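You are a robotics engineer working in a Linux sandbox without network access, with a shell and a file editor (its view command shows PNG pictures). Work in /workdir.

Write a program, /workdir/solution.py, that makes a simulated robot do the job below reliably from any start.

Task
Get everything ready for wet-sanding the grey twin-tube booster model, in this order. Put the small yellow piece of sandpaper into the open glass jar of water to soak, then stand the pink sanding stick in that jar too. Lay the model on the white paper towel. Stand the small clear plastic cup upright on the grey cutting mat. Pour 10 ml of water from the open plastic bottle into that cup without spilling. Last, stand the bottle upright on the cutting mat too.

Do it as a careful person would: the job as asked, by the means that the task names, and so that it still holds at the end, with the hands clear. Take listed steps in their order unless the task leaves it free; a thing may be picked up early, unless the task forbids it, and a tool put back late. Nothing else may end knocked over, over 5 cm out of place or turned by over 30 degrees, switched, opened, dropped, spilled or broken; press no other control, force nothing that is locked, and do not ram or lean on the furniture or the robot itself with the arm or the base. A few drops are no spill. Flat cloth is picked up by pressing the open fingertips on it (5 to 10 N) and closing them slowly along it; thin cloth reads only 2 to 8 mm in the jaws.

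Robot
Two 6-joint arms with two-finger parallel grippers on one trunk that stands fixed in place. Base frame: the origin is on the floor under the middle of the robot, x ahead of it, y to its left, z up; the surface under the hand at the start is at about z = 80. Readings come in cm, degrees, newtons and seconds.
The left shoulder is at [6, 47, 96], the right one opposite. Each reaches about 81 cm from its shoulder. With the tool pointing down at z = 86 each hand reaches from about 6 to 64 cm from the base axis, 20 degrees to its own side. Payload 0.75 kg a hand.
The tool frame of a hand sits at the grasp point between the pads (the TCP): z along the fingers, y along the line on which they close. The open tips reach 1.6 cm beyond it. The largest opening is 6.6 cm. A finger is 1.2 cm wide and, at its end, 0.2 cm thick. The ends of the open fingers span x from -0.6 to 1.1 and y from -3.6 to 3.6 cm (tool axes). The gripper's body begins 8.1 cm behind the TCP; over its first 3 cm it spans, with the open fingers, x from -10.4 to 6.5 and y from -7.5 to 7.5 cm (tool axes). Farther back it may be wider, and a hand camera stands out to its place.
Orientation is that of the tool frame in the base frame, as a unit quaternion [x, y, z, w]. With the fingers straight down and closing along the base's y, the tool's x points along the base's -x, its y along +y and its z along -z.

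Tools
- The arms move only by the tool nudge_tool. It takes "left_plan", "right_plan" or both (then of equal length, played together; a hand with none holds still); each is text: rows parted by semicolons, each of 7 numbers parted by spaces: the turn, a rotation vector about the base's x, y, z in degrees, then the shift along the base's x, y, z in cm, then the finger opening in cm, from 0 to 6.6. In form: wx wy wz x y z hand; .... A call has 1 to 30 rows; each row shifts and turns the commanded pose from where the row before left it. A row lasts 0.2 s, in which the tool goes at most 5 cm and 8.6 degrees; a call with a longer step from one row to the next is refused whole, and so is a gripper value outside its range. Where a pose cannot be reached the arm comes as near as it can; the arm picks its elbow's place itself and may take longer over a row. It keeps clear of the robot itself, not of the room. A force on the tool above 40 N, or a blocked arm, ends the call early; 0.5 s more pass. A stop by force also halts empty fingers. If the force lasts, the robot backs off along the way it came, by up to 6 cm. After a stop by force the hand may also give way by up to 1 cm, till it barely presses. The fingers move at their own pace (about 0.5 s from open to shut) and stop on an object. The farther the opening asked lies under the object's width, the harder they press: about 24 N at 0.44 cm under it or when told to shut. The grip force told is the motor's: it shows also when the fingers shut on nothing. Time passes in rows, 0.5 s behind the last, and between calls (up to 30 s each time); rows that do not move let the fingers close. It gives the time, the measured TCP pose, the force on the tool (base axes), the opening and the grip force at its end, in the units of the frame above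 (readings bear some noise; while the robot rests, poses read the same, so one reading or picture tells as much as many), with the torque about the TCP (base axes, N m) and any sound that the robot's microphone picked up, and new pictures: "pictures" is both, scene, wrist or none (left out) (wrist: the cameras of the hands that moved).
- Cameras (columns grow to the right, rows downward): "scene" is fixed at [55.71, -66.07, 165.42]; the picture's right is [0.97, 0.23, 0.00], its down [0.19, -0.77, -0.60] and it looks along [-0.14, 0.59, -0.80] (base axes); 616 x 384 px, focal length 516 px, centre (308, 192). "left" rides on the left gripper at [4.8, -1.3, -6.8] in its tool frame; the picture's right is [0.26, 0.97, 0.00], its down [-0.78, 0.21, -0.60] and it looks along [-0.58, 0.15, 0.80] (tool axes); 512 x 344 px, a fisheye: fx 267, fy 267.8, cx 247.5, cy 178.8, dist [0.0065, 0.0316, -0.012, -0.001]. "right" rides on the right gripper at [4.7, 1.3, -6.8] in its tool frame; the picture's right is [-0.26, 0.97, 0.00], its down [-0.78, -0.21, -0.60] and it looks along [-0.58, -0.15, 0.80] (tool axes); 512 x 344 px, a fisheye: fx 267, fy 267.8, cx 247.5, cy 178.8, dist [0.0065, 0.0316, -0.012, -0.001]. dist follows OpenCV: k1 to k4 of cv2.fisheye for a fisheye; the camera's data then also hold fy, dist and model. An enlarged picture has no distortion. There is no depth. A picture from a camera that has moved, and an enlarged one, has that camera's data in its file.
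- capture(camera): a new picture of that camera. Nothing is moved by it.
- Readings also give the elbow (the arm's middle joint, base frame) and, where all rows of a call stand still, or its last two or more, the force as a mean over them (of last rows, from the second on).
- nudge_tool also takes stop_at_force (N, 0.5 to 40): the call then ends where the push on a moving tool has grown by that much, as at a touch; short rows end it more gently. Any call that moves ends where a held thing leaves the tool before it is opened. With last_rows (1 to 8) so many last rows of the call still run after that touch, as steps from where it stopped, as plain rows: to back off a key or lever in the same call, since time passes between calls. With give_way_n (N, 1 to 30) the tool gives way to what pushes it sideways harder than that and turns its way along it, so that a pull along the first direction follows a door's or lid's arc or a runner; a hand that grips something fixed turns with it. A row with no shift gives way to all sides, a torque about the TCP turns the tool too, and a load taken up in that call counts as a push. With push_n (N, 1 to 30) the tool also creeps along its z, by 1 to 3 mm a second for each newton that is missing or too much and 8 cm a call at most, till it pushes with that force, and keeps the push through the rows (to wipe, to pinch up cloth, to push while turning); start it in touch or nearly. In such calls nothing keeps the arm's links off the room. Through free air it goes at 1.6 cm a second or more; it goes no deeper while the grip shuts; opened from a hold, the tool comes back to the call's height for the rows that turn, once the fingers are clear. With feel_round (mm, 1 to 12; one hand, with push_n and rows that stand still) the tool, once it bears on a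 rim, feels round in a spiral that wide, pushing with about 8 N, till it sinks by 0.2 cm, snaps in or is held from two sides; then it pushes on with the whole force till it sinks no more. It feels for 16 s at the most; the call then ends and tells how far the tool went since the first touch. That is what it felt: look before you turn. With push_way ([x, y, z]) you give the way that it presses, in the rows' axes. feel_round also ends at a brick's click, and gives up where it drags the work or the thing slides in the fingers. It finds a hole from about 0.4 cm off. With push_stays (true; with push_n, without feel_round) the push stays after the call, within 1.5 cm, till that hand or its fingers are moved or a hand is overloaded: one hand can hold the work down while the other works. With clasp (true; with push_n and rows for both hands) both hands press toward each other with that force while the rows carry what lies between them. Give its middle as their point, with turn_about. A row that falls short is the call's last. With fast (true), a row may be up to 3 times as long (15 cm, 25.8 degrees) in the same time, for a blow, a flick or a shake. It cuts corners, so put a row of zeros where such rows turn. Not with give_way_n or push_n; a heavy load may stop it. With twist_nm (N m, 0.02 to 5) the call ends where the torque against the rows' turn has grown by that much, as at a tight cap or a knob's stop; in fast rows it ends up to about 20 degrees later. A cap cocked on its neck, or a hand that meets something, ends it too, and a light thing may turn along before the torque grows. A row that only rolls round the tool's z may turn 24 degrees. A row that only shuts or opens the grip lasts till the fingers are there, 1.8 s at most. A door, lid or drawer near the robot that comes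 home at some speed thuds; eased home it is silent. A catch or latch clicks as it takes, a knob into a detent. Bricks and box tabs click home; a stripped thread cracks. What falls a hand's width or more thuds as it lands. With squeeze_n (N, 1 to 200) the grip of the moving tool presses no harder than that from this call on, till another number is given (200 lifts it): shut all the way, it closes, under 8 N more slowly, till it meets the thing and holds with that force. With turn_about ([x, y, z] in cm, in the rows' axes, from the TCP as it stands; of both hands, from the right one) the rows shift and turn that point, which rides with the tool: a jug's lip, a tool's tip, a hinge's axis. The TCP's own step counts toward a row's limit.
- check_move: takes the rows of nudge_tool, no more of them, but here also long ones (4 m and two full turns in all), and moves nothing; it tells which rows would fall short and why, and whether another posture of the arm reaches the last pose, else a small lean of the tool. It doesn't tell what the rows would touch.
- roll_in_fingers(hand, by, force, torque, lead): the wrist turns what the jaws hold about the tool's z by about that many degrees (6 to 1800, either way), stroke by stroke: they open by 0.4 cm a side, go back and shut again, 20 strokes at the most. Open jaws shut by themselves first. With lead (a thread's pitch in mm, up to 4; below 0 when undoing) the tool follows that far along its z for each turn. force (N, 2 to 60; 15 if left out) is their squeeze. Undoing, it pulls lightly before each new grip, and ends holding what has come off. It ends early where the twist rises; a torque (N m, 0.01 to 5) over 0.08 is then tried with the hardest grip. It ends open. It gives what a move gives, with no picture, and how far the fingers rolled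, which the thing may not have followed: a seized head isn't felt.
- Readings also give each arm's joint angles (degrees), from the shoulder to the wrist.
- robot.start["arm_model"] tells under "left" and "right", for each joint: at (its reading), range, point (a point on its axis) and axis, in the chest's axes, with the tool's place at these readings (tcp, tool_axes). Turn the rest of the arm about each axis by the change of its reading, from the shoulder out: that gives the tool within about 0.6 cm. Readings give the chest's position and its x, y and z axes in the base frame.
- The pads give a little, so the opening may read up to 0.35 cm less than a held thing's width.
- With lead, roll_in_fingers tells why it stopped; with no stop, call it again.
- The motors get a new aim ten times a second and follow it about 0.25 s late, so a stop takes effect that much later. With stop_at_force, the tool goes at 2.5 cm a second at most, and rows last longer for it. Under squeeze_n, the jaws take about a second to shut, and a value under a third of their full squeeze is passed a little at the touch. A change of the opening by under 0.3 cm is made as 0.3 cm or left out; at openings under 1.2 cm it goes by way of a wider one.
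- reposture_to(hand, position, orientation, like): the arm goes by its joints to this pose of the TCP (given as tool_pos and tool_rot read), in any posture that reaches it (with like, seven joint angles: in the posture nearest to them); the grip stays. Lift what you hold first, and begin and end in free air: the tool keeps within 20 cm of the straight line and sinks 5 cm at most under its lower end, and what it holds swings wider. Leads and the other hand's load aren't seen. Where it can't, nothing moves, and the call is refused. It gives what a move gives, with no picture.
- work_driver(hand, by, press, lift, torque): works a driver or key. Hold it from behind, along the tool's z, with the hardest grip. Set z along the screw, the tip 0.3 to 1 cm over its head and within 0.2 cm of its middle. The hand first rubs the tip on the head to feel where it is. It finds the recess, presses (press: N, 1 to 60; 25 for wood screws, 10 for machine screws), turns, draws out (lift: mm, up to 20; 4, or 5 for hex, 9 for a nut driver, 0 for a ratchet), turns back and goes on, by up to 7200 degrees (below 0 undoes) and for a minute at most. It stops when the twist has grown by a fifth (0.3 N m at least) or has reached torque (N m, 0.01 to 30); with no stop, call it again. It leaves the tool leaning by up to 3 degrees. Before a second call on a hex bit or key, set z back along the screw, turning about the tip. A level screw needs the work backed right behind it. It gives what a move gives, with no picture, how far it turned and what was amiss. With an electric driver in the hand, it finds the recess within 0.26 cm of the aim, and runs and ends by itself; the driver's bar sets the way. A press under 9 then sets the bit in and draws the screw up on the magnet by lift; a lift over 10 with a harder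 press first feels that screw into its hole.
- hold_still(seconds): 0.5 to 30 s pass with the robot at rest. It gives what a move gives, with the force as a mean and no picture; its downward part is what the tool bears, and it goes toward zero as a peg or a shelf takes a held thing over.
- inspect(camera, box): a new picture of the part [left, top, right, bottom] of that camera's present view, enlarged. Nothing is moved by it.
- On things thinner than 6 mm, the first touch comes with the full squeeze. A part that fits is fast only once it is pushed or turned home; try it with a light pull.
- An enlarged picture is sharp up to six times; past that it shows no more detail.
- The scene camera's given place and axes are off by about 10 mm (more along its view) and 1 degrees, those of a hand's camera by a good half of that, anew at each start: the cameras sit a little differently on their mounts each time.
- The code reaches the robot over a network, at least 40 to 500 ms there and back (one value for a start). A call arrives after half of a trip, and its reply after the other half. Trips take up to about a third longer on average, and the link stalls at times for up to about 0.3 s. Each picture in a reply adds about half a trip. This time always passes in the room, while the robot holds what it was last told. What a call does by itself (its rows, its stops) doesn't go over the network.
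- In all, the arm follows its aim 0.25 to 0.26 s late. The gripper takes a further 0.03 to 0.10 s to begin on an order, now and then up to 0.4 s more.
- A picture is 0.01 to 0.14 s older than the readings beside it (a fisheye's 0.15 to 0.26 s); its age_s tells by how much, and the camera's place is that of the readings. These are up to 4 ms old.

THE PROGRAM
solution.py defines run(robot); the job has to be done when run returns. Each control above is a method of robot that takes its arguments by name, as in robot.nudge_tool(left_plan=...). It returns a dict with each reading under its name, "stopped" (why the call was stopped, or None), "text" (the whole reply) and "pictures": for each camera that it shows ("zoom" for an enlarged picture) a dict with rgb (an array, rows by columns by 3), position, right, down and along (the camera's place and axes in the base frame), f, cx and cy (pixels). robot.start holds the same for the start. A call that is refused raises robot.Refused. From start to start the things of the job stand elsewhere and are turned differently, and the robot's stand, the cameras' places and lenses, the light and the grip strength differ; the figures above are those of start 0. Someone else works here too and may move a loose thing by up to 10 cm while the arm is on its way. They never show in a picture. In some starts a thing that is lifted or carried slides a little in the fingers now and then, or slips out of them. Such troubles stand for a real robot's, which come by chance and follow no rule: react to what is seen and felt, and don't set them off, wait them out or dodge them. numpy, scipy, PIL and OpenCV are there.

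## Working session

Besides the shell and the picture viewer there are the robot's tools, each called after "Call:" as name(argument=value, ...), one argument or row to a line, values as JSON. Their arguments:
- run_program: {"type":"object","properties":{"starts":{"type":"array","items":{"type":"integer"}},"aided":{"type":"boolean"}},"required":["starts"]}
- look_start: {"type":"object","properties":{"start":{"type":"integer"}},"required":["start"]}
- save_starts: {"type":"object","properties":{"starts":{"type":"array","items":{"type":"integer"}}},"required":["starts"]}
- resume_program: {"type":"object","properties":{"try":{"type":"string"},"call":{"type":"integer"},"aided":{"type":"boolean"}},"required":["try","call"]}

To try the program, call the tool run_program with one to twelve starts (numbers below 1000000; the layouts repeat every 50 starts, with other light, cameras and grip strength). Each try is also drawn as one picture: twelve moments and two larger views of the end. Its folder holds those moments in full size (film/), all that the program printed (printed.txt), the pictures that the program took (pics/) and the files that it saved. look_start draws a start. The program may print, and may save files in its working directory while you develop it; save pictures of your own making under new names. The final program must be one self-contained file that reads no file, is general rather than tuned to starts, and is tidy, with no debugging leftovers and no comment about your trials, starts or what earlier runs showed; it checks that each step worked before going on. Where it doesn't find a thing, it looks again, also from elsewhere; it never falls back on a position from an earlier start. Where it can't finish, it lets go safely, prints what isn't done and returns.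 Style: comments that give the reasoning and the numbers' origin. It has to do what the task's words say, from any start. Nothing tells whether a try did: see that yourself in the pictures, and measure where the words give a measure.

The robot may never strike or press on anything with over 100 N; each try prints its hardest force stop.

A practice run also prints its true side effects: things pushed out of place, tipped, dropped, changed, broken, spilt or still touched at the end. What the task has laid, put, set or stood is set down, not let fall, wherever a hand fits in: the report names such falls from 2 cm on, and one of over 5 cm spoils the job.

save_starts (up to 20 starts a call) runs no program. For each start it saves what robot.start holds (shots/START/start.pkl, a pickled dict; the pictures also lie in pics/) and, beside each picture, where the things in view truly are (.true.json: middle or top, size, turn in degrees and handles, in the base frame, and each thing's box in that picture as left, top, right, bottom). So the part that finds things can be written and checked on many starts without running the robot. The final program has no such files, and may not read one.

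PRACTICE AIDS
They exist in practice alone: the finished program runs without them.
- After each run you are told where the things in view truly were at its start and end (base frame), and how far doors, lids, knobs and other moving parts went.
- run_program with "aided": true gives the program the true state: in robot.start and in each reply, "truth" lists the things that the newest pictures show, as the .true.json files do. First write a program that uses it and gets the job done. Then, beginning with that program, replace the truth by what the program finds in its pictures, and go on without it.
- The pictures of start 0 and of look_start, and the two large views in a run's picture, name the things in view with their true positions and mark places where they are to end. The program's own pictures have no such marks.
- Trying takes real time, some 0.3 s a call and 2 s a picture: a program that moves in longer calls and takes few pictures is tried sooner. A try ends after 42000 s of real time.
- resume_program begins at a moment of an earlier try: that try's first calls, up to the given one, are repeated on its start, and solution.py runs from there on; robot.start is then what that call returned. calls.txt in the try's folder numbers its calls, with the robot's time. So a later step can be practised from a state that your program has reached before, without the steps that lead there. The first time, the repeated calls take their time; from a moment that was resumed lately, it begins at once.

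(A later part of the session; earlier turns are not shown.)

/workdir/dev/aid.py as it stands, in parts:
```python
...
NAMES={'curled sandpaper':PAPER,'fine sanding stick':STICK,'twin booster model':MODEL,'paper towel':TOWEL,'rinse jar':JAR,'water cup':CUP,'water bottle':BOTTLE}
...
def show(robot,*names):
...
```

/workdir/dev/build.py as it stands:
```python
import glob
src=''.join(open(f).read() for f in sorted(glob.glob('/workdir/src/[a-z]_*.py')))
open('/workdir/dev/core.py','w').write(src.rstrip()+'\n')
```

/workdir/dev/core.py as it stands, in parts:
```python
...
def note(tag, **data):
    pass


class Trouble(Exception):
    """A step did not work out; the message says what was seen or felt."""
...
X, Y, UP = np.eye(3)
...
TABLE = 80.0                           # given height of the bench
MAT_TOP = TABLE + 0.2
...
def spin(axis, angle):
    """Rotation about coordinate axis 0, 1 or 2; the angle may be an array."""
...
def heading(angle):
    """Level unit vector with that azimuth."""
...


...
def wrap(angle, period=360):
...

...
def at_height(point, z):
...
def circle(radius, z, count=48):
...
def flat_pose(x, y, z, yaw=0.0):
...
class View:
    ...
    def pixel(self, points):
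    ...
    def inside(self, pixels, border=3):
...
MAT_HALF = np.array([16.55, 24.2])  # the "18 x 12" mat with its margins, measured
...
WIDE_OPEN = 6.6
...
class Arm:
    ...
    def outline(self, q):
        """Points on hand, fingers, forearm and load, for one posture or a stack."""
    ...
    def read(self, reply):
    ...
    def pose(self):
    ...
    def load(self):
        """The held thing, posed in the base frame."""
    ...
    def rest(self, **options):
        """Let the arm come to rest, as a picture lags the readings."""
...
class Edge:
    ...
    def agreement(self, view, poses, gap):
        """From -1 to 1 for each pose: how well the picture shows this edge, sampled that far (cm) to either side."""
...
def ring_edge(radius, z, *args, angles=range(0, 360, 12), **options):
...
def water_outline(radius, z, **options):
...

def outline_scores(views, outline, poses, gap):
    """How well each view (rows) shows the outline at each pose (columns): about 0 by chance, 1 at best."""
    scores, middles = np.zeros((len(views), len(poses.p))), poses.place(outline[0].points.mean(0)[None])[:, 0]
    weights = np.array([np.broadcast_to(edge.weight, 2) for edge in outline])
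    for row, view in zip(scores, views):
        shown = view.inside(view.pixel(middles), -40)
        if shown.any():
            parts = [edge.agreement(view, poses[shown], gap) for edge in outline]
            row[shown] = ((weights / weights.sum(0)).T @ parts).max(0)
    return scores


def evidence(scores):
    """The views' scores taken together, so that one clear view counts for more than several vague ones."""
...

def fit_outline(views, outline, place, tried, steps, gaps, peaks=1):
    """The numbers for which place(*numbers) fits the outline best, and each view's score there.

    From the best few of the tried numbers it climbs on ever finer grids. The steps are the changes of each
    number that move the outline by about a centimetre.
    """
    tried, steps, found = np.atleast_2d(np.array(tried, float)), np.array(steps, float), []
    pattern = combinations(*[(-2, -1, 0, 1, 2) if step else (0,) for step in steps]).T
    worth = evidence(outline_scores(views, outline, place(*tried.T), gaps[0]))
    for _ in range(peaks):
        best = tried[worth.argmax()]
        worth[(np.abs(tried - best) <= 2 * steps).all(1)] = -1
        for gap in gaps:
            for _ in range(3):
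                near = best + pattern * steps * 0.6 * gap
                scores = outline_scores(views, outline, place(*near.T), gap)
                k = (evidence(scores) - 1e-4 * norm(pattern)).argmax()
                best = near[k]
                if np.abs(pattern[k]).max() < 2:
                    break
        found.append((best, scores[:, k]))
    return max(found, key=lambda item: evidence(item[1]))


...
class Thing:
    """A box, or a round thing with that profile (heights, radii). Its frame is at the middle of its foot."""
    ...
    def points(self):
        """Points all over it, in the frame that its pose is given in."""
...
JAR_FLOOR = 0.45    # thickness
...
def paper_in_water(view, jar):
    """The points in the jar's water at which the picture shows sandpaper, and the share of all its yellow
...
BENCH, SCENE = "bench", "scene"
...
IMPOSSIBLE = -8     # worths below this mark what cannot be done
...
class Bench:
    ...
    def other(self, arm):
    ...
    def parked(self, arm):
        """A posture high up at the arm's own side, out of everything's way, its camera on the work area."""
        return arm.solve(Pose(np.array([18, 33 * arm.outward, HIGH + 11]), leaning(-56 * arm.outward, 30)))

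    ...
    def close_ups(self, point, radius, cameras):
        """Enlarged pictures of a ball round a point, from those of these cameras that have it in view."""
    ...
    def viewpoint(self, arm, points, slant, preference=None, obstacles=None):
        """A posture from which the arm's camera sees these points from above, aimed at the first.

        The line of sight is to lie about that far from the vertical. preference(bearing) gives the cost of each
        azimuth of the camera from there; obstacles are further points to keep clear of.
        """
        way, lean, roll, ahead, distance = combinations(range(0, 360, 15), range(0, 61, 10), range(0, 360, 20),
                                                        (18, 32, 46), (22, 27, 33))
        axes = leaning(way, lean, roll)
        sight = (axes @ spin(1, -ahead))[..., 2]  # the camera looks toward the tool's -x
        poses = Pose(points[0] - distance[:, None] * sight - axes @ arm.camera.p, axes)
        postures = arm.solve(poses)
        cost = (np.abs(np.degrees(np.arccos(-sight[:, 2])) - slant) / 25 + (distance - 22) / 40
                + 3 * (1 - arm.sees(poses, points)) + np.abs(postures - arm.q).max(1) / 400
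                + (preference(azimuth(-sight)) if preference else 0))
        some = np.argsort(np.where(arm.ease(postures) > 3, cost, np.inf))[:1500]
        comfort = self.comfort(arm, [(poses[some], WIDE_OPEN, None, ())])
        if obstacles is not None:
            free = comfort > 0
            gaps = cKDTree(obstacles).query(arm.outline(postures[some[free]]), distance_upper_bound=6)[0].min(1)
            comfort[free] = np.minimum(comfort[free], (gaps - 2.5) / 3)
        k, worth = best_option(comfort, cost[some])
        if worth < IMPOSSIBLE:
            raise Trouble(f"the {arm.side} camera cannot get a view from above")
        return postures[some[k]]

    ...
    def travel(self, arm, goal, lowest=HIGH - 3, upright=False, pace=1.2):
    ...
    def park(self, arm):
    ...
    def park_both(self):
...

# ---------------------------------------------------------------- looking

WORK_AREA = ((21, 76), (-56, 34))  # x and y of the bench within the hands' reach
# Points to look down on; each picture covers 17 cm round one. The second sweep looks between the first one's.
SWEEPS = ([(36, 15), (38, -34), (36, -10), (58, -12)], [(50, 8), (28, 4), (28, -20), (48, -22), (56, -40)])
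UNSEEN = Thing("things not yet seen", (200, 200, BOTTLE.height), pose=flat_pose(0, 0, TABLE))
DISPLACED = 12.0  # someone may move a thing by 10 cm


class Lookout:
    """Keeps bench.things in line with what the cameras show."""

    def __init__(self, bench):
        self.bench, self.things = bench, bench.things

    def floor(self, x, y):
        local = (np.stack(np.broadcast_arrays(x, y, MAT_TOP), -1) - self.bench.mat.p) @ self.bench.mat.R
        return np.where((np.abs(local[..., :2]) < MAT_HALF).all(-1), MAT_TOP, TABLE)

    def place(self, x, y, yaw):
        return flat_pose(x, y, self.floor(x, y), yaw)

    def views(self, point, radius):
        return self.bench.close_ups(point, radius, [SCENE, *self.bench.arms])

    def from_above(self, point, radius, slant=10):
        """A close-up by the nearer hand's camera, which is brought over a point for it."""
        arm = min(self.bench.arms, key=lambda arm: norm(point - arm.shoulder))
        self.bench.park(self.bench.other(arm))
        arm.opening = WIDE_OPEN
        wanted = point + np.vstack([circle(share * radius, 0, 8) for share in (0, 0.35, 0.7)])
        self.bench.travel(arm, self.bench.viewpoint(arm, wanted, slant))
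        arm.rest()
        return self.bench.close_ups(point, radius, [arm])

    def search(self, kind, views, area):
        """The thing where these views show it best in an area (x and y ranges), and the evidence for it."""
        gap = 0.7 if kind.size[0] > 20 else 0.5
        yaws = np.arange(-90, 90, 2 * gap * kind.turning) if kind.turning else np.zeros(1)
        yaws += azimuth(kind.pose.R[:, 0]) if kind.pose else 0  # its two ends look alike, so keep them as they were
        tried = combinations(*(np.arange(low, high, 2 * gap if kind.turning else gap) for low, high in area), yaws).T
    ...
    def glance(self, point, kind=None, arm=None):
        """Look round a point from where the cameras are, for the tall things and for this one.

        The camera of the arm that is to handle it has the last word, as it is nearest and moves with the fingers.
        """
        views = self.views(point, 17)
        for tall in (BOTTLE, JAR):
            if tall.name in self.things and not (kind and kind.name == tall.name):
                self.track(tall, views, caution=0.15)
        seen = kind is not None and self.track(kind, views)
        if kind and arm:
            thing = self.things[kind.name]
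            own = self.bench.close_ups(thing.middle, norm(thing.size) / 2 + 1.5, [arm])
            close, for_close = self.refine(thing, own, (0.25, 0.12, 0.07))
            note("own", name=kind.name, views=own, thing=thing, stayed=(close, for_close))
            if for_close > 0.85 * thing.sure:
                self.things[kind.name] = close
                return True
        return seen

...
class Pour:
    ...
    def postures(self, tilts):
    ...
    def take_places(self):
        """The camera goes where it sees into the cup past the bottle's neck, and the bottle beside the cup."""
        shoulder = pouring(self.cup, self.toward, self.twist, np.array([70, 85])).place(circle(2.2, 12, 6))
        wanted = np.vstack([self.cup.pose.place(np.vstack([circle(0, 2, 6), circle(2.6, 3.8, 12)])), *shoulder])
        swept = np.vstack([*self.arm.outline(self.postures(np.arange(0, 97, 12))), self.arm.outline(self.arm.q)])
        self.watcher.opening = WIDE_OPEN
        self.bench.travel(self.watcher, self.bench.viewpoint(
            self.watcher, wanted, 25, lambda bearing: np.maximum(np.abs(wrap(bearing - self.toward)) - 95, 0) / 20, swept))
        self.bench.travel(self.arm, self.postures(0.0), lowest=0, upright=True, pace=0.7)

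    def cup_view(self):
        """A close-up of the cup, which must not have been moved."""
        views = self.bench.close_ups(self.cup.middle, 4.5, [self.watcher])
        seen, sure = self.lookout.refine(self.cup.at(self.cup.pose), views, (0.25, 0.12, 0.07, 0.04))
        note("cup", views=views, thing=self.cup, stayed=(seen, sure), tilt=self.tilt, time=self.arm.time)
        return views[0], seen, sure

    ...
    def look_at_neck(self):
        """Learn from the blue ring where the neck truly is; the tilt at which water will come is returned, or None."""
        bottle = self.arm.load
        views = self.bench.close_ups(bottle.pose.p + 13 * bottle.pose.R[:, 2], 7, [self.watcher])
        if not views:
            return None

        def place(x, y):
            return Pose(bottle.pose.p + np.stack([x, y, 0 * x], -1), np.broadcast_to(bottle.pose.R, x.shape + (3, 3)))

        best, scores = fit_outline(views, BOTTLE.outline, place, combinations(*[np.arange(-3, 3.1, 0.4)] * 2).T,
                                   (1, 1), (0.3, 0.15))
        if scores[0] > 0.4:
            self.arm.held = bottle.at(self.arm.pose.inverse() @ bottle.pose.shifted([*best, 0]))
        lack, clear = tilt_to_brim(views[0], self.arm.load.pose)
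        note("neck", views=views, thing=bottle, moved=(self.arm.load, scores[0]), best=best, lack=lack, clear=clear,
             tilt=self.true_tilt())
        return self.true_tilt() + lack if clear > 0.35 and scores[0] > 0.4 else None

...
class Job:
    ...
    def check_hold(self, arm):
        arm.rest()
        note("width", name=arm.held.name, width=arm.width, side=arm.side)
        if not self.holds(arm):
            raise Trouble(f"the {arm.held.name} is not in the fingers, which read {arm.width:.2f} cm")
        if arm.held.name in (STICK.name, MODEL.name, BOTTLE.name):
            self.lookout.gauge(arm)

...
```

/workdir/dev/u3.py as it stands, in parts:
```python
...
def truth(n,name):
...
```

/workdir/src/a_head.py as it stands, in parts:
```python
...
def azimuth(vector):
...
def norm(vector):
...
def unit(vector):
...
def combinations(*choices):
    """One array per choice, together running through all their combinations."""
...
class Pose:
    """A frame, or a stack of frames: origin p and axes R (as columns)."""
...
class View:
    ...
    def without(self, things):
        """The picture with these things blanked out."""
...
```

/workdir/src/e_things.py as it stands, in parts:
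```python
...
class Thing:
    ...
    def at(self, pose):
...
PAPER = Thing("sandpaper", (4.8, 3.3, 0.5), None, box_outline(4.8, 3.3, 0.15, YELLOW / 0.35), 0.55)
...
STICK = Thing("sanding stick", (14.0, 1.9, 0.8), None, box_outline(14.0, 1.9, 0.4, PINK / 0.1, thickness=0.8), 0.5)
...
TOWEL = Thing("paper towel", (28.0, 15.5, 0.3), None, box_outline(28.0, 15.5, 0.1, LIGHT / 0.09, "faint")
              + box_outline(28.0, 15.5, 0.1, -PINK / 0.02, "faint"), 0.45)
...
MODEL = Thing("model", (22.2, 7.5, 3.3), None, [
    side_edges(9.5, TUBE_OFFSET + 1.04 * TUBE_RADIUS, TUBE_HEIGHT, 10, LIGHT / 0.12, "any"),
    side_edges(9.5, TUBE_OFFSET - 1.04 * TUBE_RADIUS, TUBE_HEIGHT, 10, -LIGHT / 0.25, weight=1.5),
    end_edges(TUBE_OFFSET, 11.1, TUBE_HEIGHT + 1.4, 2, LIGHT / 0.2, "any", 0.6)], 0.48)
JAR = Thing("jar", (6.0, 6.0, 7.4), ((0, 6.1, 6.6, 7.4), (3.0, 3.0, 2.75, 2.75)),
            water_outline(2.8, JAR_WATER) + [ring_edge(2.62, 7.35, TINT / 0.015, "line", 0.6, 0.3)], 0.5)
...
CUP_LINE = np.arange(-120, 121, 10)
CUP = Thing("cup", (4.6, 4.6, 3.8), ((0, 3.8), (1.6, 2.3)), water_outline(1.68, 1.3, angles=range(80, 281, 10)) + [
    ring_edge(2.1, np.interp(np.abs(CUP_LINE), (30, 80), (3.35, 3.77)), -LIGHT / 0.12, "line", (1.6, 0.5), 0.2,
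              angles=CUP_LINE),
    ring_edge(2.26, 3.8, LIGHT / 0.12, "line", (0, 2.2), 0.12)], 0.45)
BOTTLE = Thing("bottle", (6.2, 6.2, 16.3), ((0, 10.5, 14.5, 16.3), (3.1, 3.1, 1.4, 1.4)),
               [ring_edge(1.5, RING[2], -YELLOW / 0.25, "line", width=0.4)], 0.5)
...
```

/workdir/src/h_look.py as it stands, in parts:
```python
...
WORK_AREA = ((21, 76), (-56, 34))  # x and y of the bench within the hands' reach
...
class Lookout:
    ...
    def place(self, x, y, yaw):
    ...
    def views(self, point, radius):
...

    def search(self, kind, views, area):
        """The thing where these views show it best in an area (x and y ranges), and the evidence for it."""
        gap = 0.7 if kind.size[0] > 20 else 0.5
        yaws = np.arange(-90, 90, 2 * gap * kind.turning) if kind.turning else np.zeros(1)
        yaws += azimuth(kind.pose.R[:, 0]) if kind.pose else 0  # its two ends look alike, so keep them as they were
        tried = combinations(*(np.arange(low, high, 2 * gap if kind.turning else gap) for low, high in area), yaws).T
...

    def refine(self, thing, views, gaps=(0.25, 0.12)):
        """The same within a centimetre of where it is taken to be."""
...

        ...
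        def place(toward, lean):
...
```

```bash
cd /workdir/dev; cat > u7.py <<'E'
from u3 import *
D=[d for d in pickle.load(open('cups.pkl','rb')) if not (d[1]==286)]
# best height of each part at the true place
for run,call,v,t in D:
    el=np.degrees(np.arccos(unit(v.pose.p-t.middle)[2])); P=t.pose[None] if False else Pose(t.pose.p[None],t.pose.R[None])
    def best(f,xs,gap=.12):
        s=[f(x).agreement(v,P,gap)[0] for x in xs]; return '%.2f(%.1f)'%(xs[np.argmax(s)],max(s))
    print(run,call,'z%.0f d%.0f'%(el,norm(v.pose.p-t.middle)),'water',best(lambda z:ring_edge(1.44+.187*z,z,TINT/.03,angles=range(120,241,10)),np.arange(.6,2,.04)),
      best(lambda z:ring_edge(1.44+.187*z,z,-LIGHT/.08,angles=range(120,241,10)),np.arange(.6,2,.04)),
      'band',best(lambda z:ring_edge(2.1,z,-LIGHT/.12,'line',1,.3,angles=range(-30,31,10)),np.arange(2.6,4,.04)),
      'side r',best(lambda r:ring_edge(r,3.77,-LIGHT/.12,'line',1,.15,angles=[80,90,100,110,120,-80,-90,-100,-110,-120]),np.arange(1.8,2.4,.02)),
      'rim z',best(lambda z:ring_edge(2.26,z,LIGHT/.12,'line',1,.12),np.arange(3.3,4.3,.04)),'r',best(lambda r:ring_edge(r,3.8,LIGHT/.12,'line',1,.12),np.arange(2,2.5,.02)))
E
python3 u7.py
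```

```text
020_0 51 z42 d112 water 1.28(0.9) 1.28(0.9) band 3.08(1.0) side r 2.14(0.9) rim z 4.18(0.1) r 2.38(0.2)
020_0 51 z42 d112 water 1.28(0.8) 1.32(0.9) band 3.08(1.0) side r 2.12(0.9) rim z 4.14(0.1) r 2.38(0.2)
020_3 52 z42 d102 water 1.20(0.9) 1.20(0.9) band 3.00(1.0) side r 2.10(0.7) rim z 4.14(0.0) r 2.42(0.3)
020_3 52 z42 d102 water 1.20(0.9) 1.20(0.9) band 3.00(1.0) side r 2.10(0.7) rim z 4.14(0.0) r 2.42(0.2)
020_3 52 z42 d102 water 1.24(0.8) 1.20(0.9) band 3.00(1.0) side r 2.10(0.6) rim z 4.14(0.0) r 2.42(0.2)
020_3 204 z42 d102 water 1.20(0.9) 1.20(0.9) band 3.00(1.0) side r 2.12(0.7) rim z 4.14(0.0) r 2.42(0.2)
020_3 209 z42 d102 water 1.20(0.9) 1.20(0.9) band 3.00(1.0) side r 2.12(0.7) rim z 4.14(0.0) r 2.42(0.3)
020_3 209 z50 d18 water 1.52(0.5) 1.40(0.8) band 3.32(1.0) side r 2.16(0.8) rim z 4.06(0.2) r 2.00(0.1)
020_3 210 z51 d18 water 1.48(0.6) 1.44(0.9) band 3.32(1.0) side r 2.16(0.8) rim z 4.06(0.2) r 2.00(0.1)
020_3 215 z42 d102 water 1.24(0.9) 1.24(0.9) band 3.00(1.0) side r 2.12(0.7) rim z 4.26(-0.0) r 2.42(0.3)
020_3 215 z53 d14 water 1.48(0.2) 1.40(0.9) band 3.28(1.0) side r 2.16(0.6) rim z 4.26(0.1) r 2.00(0.1)
020_3 216 z53 d14 water 1.48(0.4) 1.40(0.9) band 3.32(1.0) side r 2.16(0.7) rim z 4.02(0.1) r 2.00(0.1)
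020_3 245 z42 d102 water 1.20(0.8) 1.16(0.9) band 2.96(1.0) side r 2.10(0.5) rim z 3.58(0.5) r 2.40(0.3)
020_3 245 z51 d15 water 1.36(0.6) 0.96(0.8) band 3.24(1.0) side r 2.10(0.7) rim z 3.82(0.6) r 2.30(0.6)
020_3 250 z15 d22 water 1.36(0.9) 1.24(0.8) band 3.96(0.1) side r 2.10(0.8) rim z 4.02(0.5) r 2.32(0.7)
020_3 250 z42 d102 water 1.24(0.8) 1.16(0.8) band 2.96(1.0) side r 2.10(0.5) rim z 3.62(0.5) r 2.38(0.3)
020_3 287 z36 d27 water 1.28(0.9) 1.28(0.8) band 3.92(0.5) side r 1.92(0.3) rim z 3.70(0.3) r 2.38(0.4)
020_3 288 z36 d27 water 1.28(0.9) 1.28(0.8) band 3.92(0.5) side r 1.92(0.3) rim z 3.70(0.3) r 2.38(0.3)
020_11 51 z7 d29 water 1.12(0.8) 1.04(0.9) band 2.60(-0.0) side r 2.28(0.3) rim z 3.98(-0.1) r 2.48(0.1)
020_11 51 z54 d141 water 1.16(0.4) 0.80(0.6) band 3.08(0.1) side r 2.12(1.0) rim z 3.98(0.1) r 2.42(0.2)
020_11 51 z54 d141 water 1.16(0.4) 0.88(0.8) band 3.08(1.0) side r 2.12(0.9) rim z 3.98(0.1) r 2.46(0.3)
020_11 51 z54 d141 water 1.32(0.4) 0.88(0.7) band 3.04(1.0) side r 2.12(1.0) rim z 4.02(0.1) r 2.46(0.3)
020_11 51 z54 d141 water 1.36(0.5) 0.88(0.7) band 3.08(1.0) side r 2.14(0.9) rim z 4.10(0.1) r 2.44(0.2)
020_29 51 z26 d30 water 1.20(0.9) 1.20(1.0) band 3.56(0.5) side r 2.12(1.0) rim z 4.26(0.0) r 2.44(0.3)
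020_29 51 z47 d103 water 1.20(0.8) 1.24(0.9) band 3.00(1.0) side r 2.12(0.9) rim z 3.98(0.1) r 2.44(0.2)
020_29 51 z47 d103 water 1.20(0.8) 1.24(0.9) band 3.00(1.0) side r 2.12(0.9) rim z 3.98(0.1) r 2.44(0.2)
020_29 51 z47 d103 water 1.20(0.8) 1.24(0.9) band 3.00(1.0) side r 2.12(0.9) rim z 3.98(0.1) r 2.44(0.2)
```

```bash
cd /workdir; python3 - <<'E'
p='src/e_things.py'; s=open(p).read()
s=s.replace("water_outline(1.68, 1.3, angles","water_outline(1.68, 1.27, angles").replace("ring_edge(2.1, np.interp(np.abs(CUP_LINE), (30, 80), (3.35, 3.77))","ring_edge(2.12, np.interp(np.abs(CUP_LINE), (25, 80), (3.15, 3.77))").replace("ring_edge(2.26, 3.8,","ring_edge(2.32, 3.8,")
open(p,'w').write(s)
p='src/h_look.py'; s=open(p).read()
a=s.index('    def search(self'); b=s.index('    def refine(self')
s=s[:a]+'''    def search(self, kind, views, area, ruled_out=()):
        """The thing where these views show it best in an area (x and y ranges), and the evidence for it."""
        gap = 0.7 if kind.size[0] > 20 else 0.5
        yaws = np.arange(-90, 90, 2 * gap * kind.turning) if kind.turning else np.zeros(1)
        yaws += azimuth(kind.pose.R[:, 0]) if kind.pose else 0  # its two ends look alike, so keep them as they were
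        tried = combinations(*(np.arange(low, high, 2 * gap if kind.turning else gap) for low, high in area), yaws).T
        for point in ruled_out:
            tried = tried[norm(tried[:, :2] - point[:2]) > 2.5]
        # The water in one vessel must not be taken for another's.
        vessels = [thing for name, thing in self.things.items() if thing.profile and name != kind.name]
        best, scores = fit_outline([view.without(vessels) for view in views], kind.outline, self.place, tried,
                                   (1, 1, kind.turning), (gap, 0.25, 0.12), 5)
        return kind.at(self.place(*best)), evidence(scores)

'''+s[b:]
open(p,'w').write(s)
E
cd dev; python3 build.py; cat > u8.py <<'E'
from u3 import *
import time
for run in sys.argv[1].split(','):
    n=[n for n in read(run) if n['tag']=='survey'][0]; V=views(n)
    job=pickle.load(open(sorted(glob.glob(n['dir']+'/state_*'))[0],'rb')); L=job.lookout
    for label,W in (('scene',V[4:]),('all',V)):
      L.things.clear()
      for k in (BOTTLE,JAR,CUP,MODEL,STICK,PAPER,TOWEL):
        t=truth(n,[a for a,b in aid.NAMES.items() if b is k][0]); t0=time.time()
        f,s=L.search(k,W,WORK_AREA); dt=time.time()-t0
        g,s2=L.search(k,W,WORK_AREA,[t.pose.p+d*3*t.pose.R[:,0]+e*3*t.pose.R[:,1] for d in range(-int(k.size[0]/4),int(k.size[0]/4)+1) for e in range(-int(k.size[1]/5),int(k.size[1]/5)+1)])
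        L.things[k.name]=t
        print(run,label,'%-14s ev %.2f err %.2f  next %.2f at %s  %.1fs'%(k.name,s,norm((f.pose.p-t.pose.p)[:2]),s2,(g.pose.p-t.pose.p)[:2].round(),dt))
E
python3 u8.py 020_0,020_3 > /tmp/a.txt & python3 u8.py 020_11,020_29 > /tmp/b.txt; wait; cat /tmp/a.txt /tmp/b.txt
```

```text
020_0 scene bottle         ev 1.34 err 0.04  next 0.29 at [ -6. -21.]  0.3s
020_0 scene jar            ev 1.01 err 0.00  next 0.27 at [37. 22.]  0.7s
020_0 scene cup            ev 0.97 err 0.06  next 0.51 at [29.  7.]  0.9s
020_0 scene model          ev 0.88 err 0.16  next 0.59 at [-9. -2.]  1.3s
020_0 scene sanding stick  ev 1.13 err 0.11  next 0.34 at [ 11. -23.]  0.9s
020_0 scene sandpaper      ev 1.41 err 0.09  next 0.26 at [-2. 18.]  0.6s
020_0 scene paper towel    ev 0.58 err 0.10  next 0.30 at [12. 28.]  1.4s
020_0 all bottle         ev 1.43 err 0.04  next 0.29 at [ -6. -21.]  0.5s
020_0 all jar            ev 1.31 err 0.00  next 0.28 at [40.  8.]  1.3s
020_0 all cup            ev 0.97 err 0.06  next 0.51 at [29.  7.]  2.0s
020_0 all model          ev 1.17 err 0.15  next 0.81 at [-4.  2.]  2.8s
020_0 all sanding stick  ev 1.41 err 0.03  next 0.36 at [ 11. -22.]  1.8s
020_0 all sandpaper      ev 1.64 err 0.06  next 0.30 at [-2. 18.]  1.6s
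020_0 all paper towel    ev 0.98 err 0.05  next 0.33 at [26. 28.]  2.9s
020_3 scene bottle         ev 0.79 err 0.09  next 0.36 at [ 37. -22.]  0.3s
020_3 scene jar            ev 1.18 err 0.11  next 0.36 at [ 4. 11.]  0.8s
020_3 scene cup            ev 1.49 err 0.10  next 0.43 at [  8. -15.]  1.0s
020_3 scene model          ev 0.81 err 1.42  next 0.65 at [-4.  3.]  1.4s
020_3 scene sanding stick  ev 1.01 err 0.21  next 0.42 at [ -2. -20.]  1.0s
020_3 scene sandpaper      ev 1.42 err 0.19  next 1.42 at [ 0. -0.]  0.8s
020_3 scene paper towel    ev 0.80 err 0.15  next 0.27 at [25. 26.]  1.6s
020_3 all bottle         ev 0.99 err 0.11  next 0.36 at [ 37. -22.]  0.5s
020_3 all jar            ev 1.26 err 0.07  next 0.36 at [ 4. 11.]  1.5s
020_3 all cup            ev 1.63 err 0.10  next 0.43 at [  8. -15.]  1.9s
020_3 all model          ev 1.11 err 0.10  next 0.76 at [-4.  2.]  2.6s
020_3 all sanding stick  ev 1.45 err 0.15  next 0.45 at [ -2. -20.]  1.7s
020_3 all sandpaper      ev 1.82 err 0.15  next 1.81 at [ 0. -0.]  1.4s
020_3 all paper towel    ev 1.04 err 0.15  next 0.39 at [25. 26.]  2.9s
020_11 scene bottle         ev 1.31 err 0.03  next 0.24 at [ 34. -22.]  0.3s
020_11 scene jar            ev 1.18 err 0.09  next 0.36 at [32. 25.]  0.9s
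020_11 scene cup            ev 1.02 err 0.11  next 0.52 at [27. 21.]  1.2s
020_11 scene model          ev 1.05 err 0.20  next 0.66 at [-9. -2.]  1.8s
020_11 scene sanding stick  ev 1.14 err 0.22  next 0.45 at [ 3. -7.]  1.1s
020_11 scene sandpaper      ev 1.29 err 0.17  next 0.32 at [20. 44.]  0.7s
020_11 scene paper towel    ev 0.65 err 0.04  next 0.34 at [16. 37.]  1.6s
020_11 all bottle         ev 1.35 err 0.05  next 0.25 at [ -4. -16.]  0.5s
020_11 all jar            ev 1.31 err 0.04  next 0.36 at [32. 25.]  1.7s
020_11 all cup            ev 1.43 err 0.18  next 0.57 at [28. -0.]  2.3s
020_11 all model          ev 1.28 err 0.19  next 0.73 at [-4.  3.]  3.1s
020_11 all sanding stick  ev 1.29 err 0.22  next 0.47 at [ 3. -7.]  1.9s
020_11 all sandpaper      ev 1.63 err 0.13  next 0.36 at [20. 44.]  1.1s
020_11 all paper towel    ev 0.99 err 0.11  next 0.34 at [16. 37.]  2.9s
020_29 scene bottle         ev 0.74 err 0.04  next 0.38 at [ -3. -51.]  0.3s
020_29 scene jar            ev 1.20 err 0.09  next 0.29 at [20. 30.]  0.9s
020_29 scene cup            ev 1.23 err 0.15  next 0.50 at [22. 14.]  1.1s
020_29 scene model          ev 0.90 err 0.25  next 0.66 at [-4.  2.]  1.6s
020_29 scene sanding stick  ev 1.06 err 0.23  next 0.39 at [-3. -3.]  1.1s
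020_29 scene sandpaper      ev 1.38 err 0.15  next 0.13 at [18.  0.]  0.7s
020_29 scene paper towel    ev 0.59 err 0.04  next 0.31 at [23. 39.]  1.5s
020_29 all bottle         ev 1.06 err 0.10  next 0.38 at [ -3. -51.]  0.5s
020_29 all jar            ev 1.40 err 0.09  next 0.32 at [-2. 19.]  1.7s
020_29 all cup            ev 1.54 err 0.08  next 0.50 at [22. 14.]  2.2s
020_29 all model          ev 1.13 err 0.19  next 0.80 at [-4.  2.]  2.9s
020_29 all sanding stick  ev 1.36 err 0.14  next 0.41 at [ 1. -6.]  2.1s
020_29 all sandpaper      ev 1.71 err 0.11  next 0.27 at [25.  1.]  1.3s
020_29 all paper towel    ev 0.92 err 0.06  next 0.36 at [23. 39.]  2.3s
```

```bash
cd /workdir; python3 - <<'E'
p='src/d_sight.py'; s=open(p).read()
a=s.index('def outline_scores'); b=s.index('def fit_outline')
s=s[:a]+'''def evidence(views, outline, poses, gap):
    """How well the views show the outline at each pose. One view gives about 0 by chance and 1 at best.

    They add up as squares, so one clear view counts for more than several vague ones. Of the views from one
    place only the best counts.
    """
    scores, middles = {}, poses.place(outline[0].points.mean(0)[None])[:, 0]
    weights = np.array([np.broadcast_to(edge.weight, 2) for edge in outline])
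    for view in views:
        best = scores.setdefault(tuple(view.pose.p.round(1)), np.zeros(len(middles)))
        shown = view.inside(view.pixel(middles), -40)
        if shown.any():
            parts = [edge.agreement(view, poses[shown], gap) for edge in outline]
            best[shown] = np.maximum(best[shown], ((weights / weights.sum(0)).T @ parts).max(0))
    return np.sqrt(sum((score ** 2 for score in scores.values()), np.zeros(len(middles))))


'''+s[b:]
s=s.replace("and each view's score there.","and the evidence there.")
s=s.replace("worth = evidence(outline_scores(views, outline, place(*tried.T), gaps[0]))","worth = evidence(views, outline, place(*tried.T), gaps[0])")
s=s.replace('''                scores = outline_scores(views, outline, place(*near.T), gap)
                k = (evidence(scores) - 1e-4 * norm(pattern)).argmax()''','''                scores = evidence(views, outline, place(*near.T), gap)
                k = (scores - 1e-4 * norm(pattern)).argmax()''')
s=s.replace('''        found.append((best, scores[:, k]))
    return max(found, key=lambda item: evidence(item[1]))''','''        found.append((best, scores[k]))
    return max(found, key=lambda item: item[1])''')
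open(p,'w').write(s)

p='src/f_bench.py'; s=open(p).read()
s=s.replace('''out of everything's way, its camera on the work area."""''','''out of everything's way."""''')
open(p,'w').write(s)

p='src/i_pour.py'; s=open(p).read()
s=s.replace("best, scores = fit_outline","best, sure = fit_outline").replace("scores[0]","sure")
open(p,'w').write(s)
p='src/j_job.py'; s=open(p).read()
s=s.replace("(STICK.name, MODEL.name, BOTTLE.name):","(STICK.name, BOTTLE.name):")
open(p,'w').write(s)

open('src/h_look.py','w').write('''# ---------------------------------------------------------------- looking

WORK_AREA = ((21, 76), (-56, 34))  # x and y of the bench within the hands' reach
TILES = list(itertools.product((34, 58), (-40, -17, 6, 24)))  # middles of overlapping close-ups that cover it
# Where the hands look down for what the scene camera does not show. The second sweep fills the first one's gaps.
SWEEPS = ([(44, 10), (38, -34), (36, -10), (58, -12)], [(30, 18), (56, 14), (28, 2), (28, -22), (48, -22), (56, -40)])
UNSEEN = Thing("things not yet seen", (200, 200, BOTTLE.height), pose=flat_pose(0, 0, TABLE))
DISPLACED = 12.0  # someone may move a thing by 10 cm


def around(thing, reach):
    return [(middle - reach, middle + reach) for middle in thing.pose.p[:2]]


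class Lookout:
    """Keeps bench.things in line with what the cameras show."""

    def __init__(self, bench):
        self.bench, self.things = bench, bench.things

    def floor(self, x, y):
        local = (np.stack(np.broadcast_arrays(x, y, MAT_TOP), -1) - self.bench.mat.p) @ self.bench.mat.R
        return np.where((np.abs(local[..., :2]) < MAT_HALF).all(-1), MAT_TOP, TABLE)

    def place(self, x, y, yaw):
        return flat_pose(x, y, self.floor(x, y), yaw)

    def views(self, point, radius):
        """Close-ups from where the cameras are. A hand camera's aim is good to 0.6 degrees, so only near ones count."""
        return self.bench.close_ups(point, radius,
                                    [SCENE] + [arm for arm in self.bench.arms if norm(arm.pose.p - point) < 35])

    def from_above(self, point, radius, slant=10):
        """A close-up by the nearer hand's camera, which is brought over a point for it; none if it cannot be."""
        arm = min(self.bench.arms, key=lambda arm: norm(point - arm.shoulder))
        self.bench.park(self.bench.other(arm))
        wanted = point + np.vstack([circle(share * radius, 0, 8) for share in (0, 0.35, 0.7)])
        posture = self.bench.viewpoint(arm, wanted, slant)
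        if posture is None:
            return []
        arm.opening = WIDE_OPEN
        self.bench.travel(arm, posture)
        arm.rest()
        return self.bench.close_ups(point, radius, [arm])

    def search(self, kind, views, area, ruled_out=()):
        """The thing where these views show it best in an area (x and y ranges), and the evidence for it."""
        gap = 0.7 if kind.size[0] > 20 else 0.5
        yaws = np.arange(-90, 90, 2 * gap * kind.turning) if kind.turning else np.zeros(1)
        yaws += azimuth(kind.pose.R[:, 0]) if kind.pose else 0  # its two ends look alike, so keep them as they were
        tried = combinations(*(np.arange(low, high, 2 * gap if kind.turning else gap) for low, high in area), yaws).T
        for point in ruled_out:
            tried = tried[norm(tried[:, :2] - point[:2]) > 3]
        # The water in one vessel must not be taken for another's.
        vessels = [thing for name, thing in self.things.items() if thing.profile and name != kind.name]
        best, sure = fit_outline([view.without(vessels) for view in views], kind.outline, self.place, tried,
                                 (1, 1, kind.turning), (gap, 0.25, 0.12), 5)
        return kind.at(self.place(*best)), sure

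    def refine(self, thing, views, gaps=(0.25, 0.12)):
        """The same within a centimetre of where it is taken to be."""
        start = (*thing.pose.p[:2], azimuth(thing.pose.R[:, 0]))
        best, sure = fit_outline(views, thing.outline, self.place, start, (1, 1, thing.turning), gaps)
        return thing.at(self.place(*best)), sure

    def track(self, kind, views, caution=0.0):
        """Bring a thing's place up to date; whether these views show it is returned."""
        thing = self.things[kind.name]
        stayed, for_stayed = self.refine(thing, views)
        moved, for_moved = self.search(thing, views, around(thing, DISPLACED))
        note("track", name=kind.name, views=views, thing=thing, stayed=(stayed, for_stayed), moved=(moved, for_moved))
        if for_moved > max(thing.sure + caution, 1.2 * for_stayed):
            print(f"the {kind.name} is {norm(moved.pose.p - thing.pose.p):.1f} cm from where it was taken to be")
            self.things[kind.name] = moved
            return True
        if for_stayed > 0.85 * thing.sure and not caution:
            self.things[kind.name] = stayed
        return for_stayed > 0.85 * thing.sure

    def glance(self, point, kind=None, arm=None):
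        """Look round a point from where the cameras are, for the tall things and for this one.

        The camera of the arm that is to handle it has the last word, as it is nearest and moves with the fingers.
        """
        views = self.views(point, 17)
        for tall in (BOTTLE, JAR):
            if tall.name in self.things and not (kind and kind.name == tall.name):
                self.track(tall, views, caution=0.15)
        seen = kind is not None and self.track(kind, views)
        if kind and arm:
            thing = self.things[kind.name]
            own = self.bench.close_ups(thing.middle, norm(thing.size) / 2 + 1.5, [arm])
            close, for_close = self.refine(thing, own, (0.25, 0.12, 0.07))
            note("own", name=kind.name, views=own, thing=thing, stayed=(close, for_close))
            if for_close > 0.85 * thing.sure:
                self.things[kind.name] = close
                return True
        return seen

    def discover(self, kind, views, area):
        """Whether a thing is found in these views. The likeliest places get a closer look, unless one is beyond doubt."""
        ruled_out = []
        for _ in range(3):
            found, sure = self.search(kind, views, area, ruled_out)
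            note("survey", name=kind.name, views=views, moved=(found, sure))
            if sure < 0.6 * kind.sure:
                break
            if sure < 1.3 * kind.sure:
                closer = self.from_above(found.middle, norm(kind.size) / 2 + 3)
                found, sure = self.search(found, views + closer, around(found, 5))
                note("closer", name=kind.name, views=closer, moved=(found, sure))
            if sure > 1.2 * kind.sure:
                self.things[kind.name] = found
                return True
            ruled_out.append(found.pose.p)
        return False

    def survey(self, kinds):
        """Find things anywhere in reach. Meanwhile the hands stay above the tallest."""
        self.bench.park_both()
        self.things[UNSEEN.name] = UNSEEN
        views = self.bench.close_ups(at_height(np.mean(WORK_AREA, 1), TABLE), 45, [SCENE])
        for tile in TILES:
            views += self.bench.close_ups(at_height(tile, TABLE + 3), 18, [SCENE])
        try:
            for sweep in ([], *SWEEPS):
                for spot in sweep:
                    views += self.from_above(at_height(spot, TABLE + 3), 17)
                kinds = [kind for kind in kinds if not self.discover(kind, views, WORK_AREA)]
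                if not kinds:
                    return
        finally:
            del self.things[UNSEEN.name]
        raise Trouble("not to be seen: " + ", ".join(kind.name for kind in kinds))

    def find(self, kind):
        """Look for a thing from above where it was last, from the side, and failing that everywhere."""
        thing, views = self.things[kind.name], []
        for slant in (10, 35):
            views += self.from_above(thing.middle, 17, slant) + self.bench.close_ups(thing.middle, 17, [SCENE])
            if self.discover(thing, views, around(thing, DISPLACED)):
                return
        self.survey([thing])

    def confirm(self, kind):
        if not self.glance(self.things[kind.name].middle, kind):
            self.find(kind)

    def gauge(self, arm):
        """See how the held thing sits now: it may slide along its length and swing between the pads."""
        held, tool = arm.held, arm.pose
        length = held.pose.R[:, np.argmax(held.size)]

        def shifted(slide, swing):
            return Pose(np.zeros(3), spin(1, swing)) @ Pose(held.pose.p + np.multiply.outer(slide, length), held.pose.R)

        views = self.views((tool @ held.pose).place(held.outline[0].points).mean(0), 9 if held.profile else 13)
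        before = evidence(views, held.outline, tool @ shifted(np.zeros(1), np.zeros(1)), 0.12)[0]
        tried = combinations(np.arange(-4, 4.1, 0.5), np.arange(-30, 31, 3)).T
        best, sure = fit_outline(views, held.outline, lambda *numbers: tool @ shifted(*numbers), tried, (1, 7),
                                 (0.4, 0.25, 0.12), 2)
        note("gauge", name=held.name, views=views, thing=held.at(tool @ held.pose), best=best, before=before,
             moved=(held.at(tool @ shifted(*best)), sure))
        if sure > max(held.sure, 1.15 * before):
            arm.held = held.at(shifted(*best))

    def paper_in_jar(self):
        """Where the paper lies in the jar's water, from the jar's foot; None if no look from above shows it there."""
        for slant in (0, 20):
            for view in self.from_above(self.things[JAR.name].middle, 7, slant):
                self.track(JAR, [view])
                jar = self.things[JAR.name]
                spots, share = paper_in_water(view, jar)
                note("paper", views=[view], thing=jar, spots=spots, share=share)
                # 25 spots are a square centimetre: about what it shows when it stands on edge.
                if len(spots) > 25 and share > 0.75:
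                    return spots - jar.pose.p
        return None

    def stick_in_jar(self):
        """The stick as it leans in the jar, its foot at the wall; None if it is not seen so."""
        def place(toward, lean):
            axes = spin(2, toward) @ spin(1, 90 + lean)
            foot = self.things[JAR.name].pose.p - 2.1 * heading(toward) + (JAR_FLOOR + 0.2) * UP
            return Pose(foot - axes @ [STICK.size[0] / 2, 0, STICK.height / 2], axes)

        for slant in (None, 15, 40):
            middle = self.things[JAR.name].pose.p + 7 * UP
            views = self.views(middle, 11) if slant is None else self.from_above(middle, 11, slant)
            tried = combinations(range(0, 360, 6), range(20, 41, 4)).T
            best, sure = fit_outline(views, STICK.outline, place, tried, (9, 5), (0.4, 0.25), 2)
            note("stick", views=views, moved=(STICK.at(place(*best)), sure), best=best)
            if sure > 0.4:
                return STICK.at(place(*best))
        return None


''')
p='src/f_bench.py'; s=open(p).read()
s=s.replace('''        if worth < IMPOSSIBLE:
            raise Trouble(f"the {arm.side} camera cannot get a view from above")
        return postures[some[k]]''','''        return postures[some[k]] if worth > IMPOSSIBLE else None''').replace("aimed at the first.\n","aimed at the first; or None.\n")
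open(p,'w').write(s)
p='src/i_pour.py'; s=open(p).read()
s=s.replace('''        self.watcher.opening = WIDE_OPEN
        self.bench.travel(self.watcher, self.bench.viewpoint(
            self.watcher, wanted, 25, lambda bearing: np.maximum(np.abs(wrap(bearing - self.toward)) - 95, 0) / 20, swept))
''','''        posture = self.bench.viewpoint(self.watcher, wanted, 25, obstacles=swept, preference=lambda bearing: np.maximum(
            np.abs(wrap(bearing - self.toward)) - 95, 0) / 20)
        if posture is None:
            raise Trouble("the free hand's camera cannot see into the cup")
        self.watcher.opening = WIDE_OPEN
        self.bench.travel(self.watcher, posture)
''').replace("(0.25, 0.12, 0.07, 0.04)","(0.25, 0.12, 0.07)")
open(p,'w').write(s)
E
cd dev; python3 build.py; python3 -c "import core"; python3 -m pyflakes core.py 2>/dev/null | head
```

```text
(no output)
```

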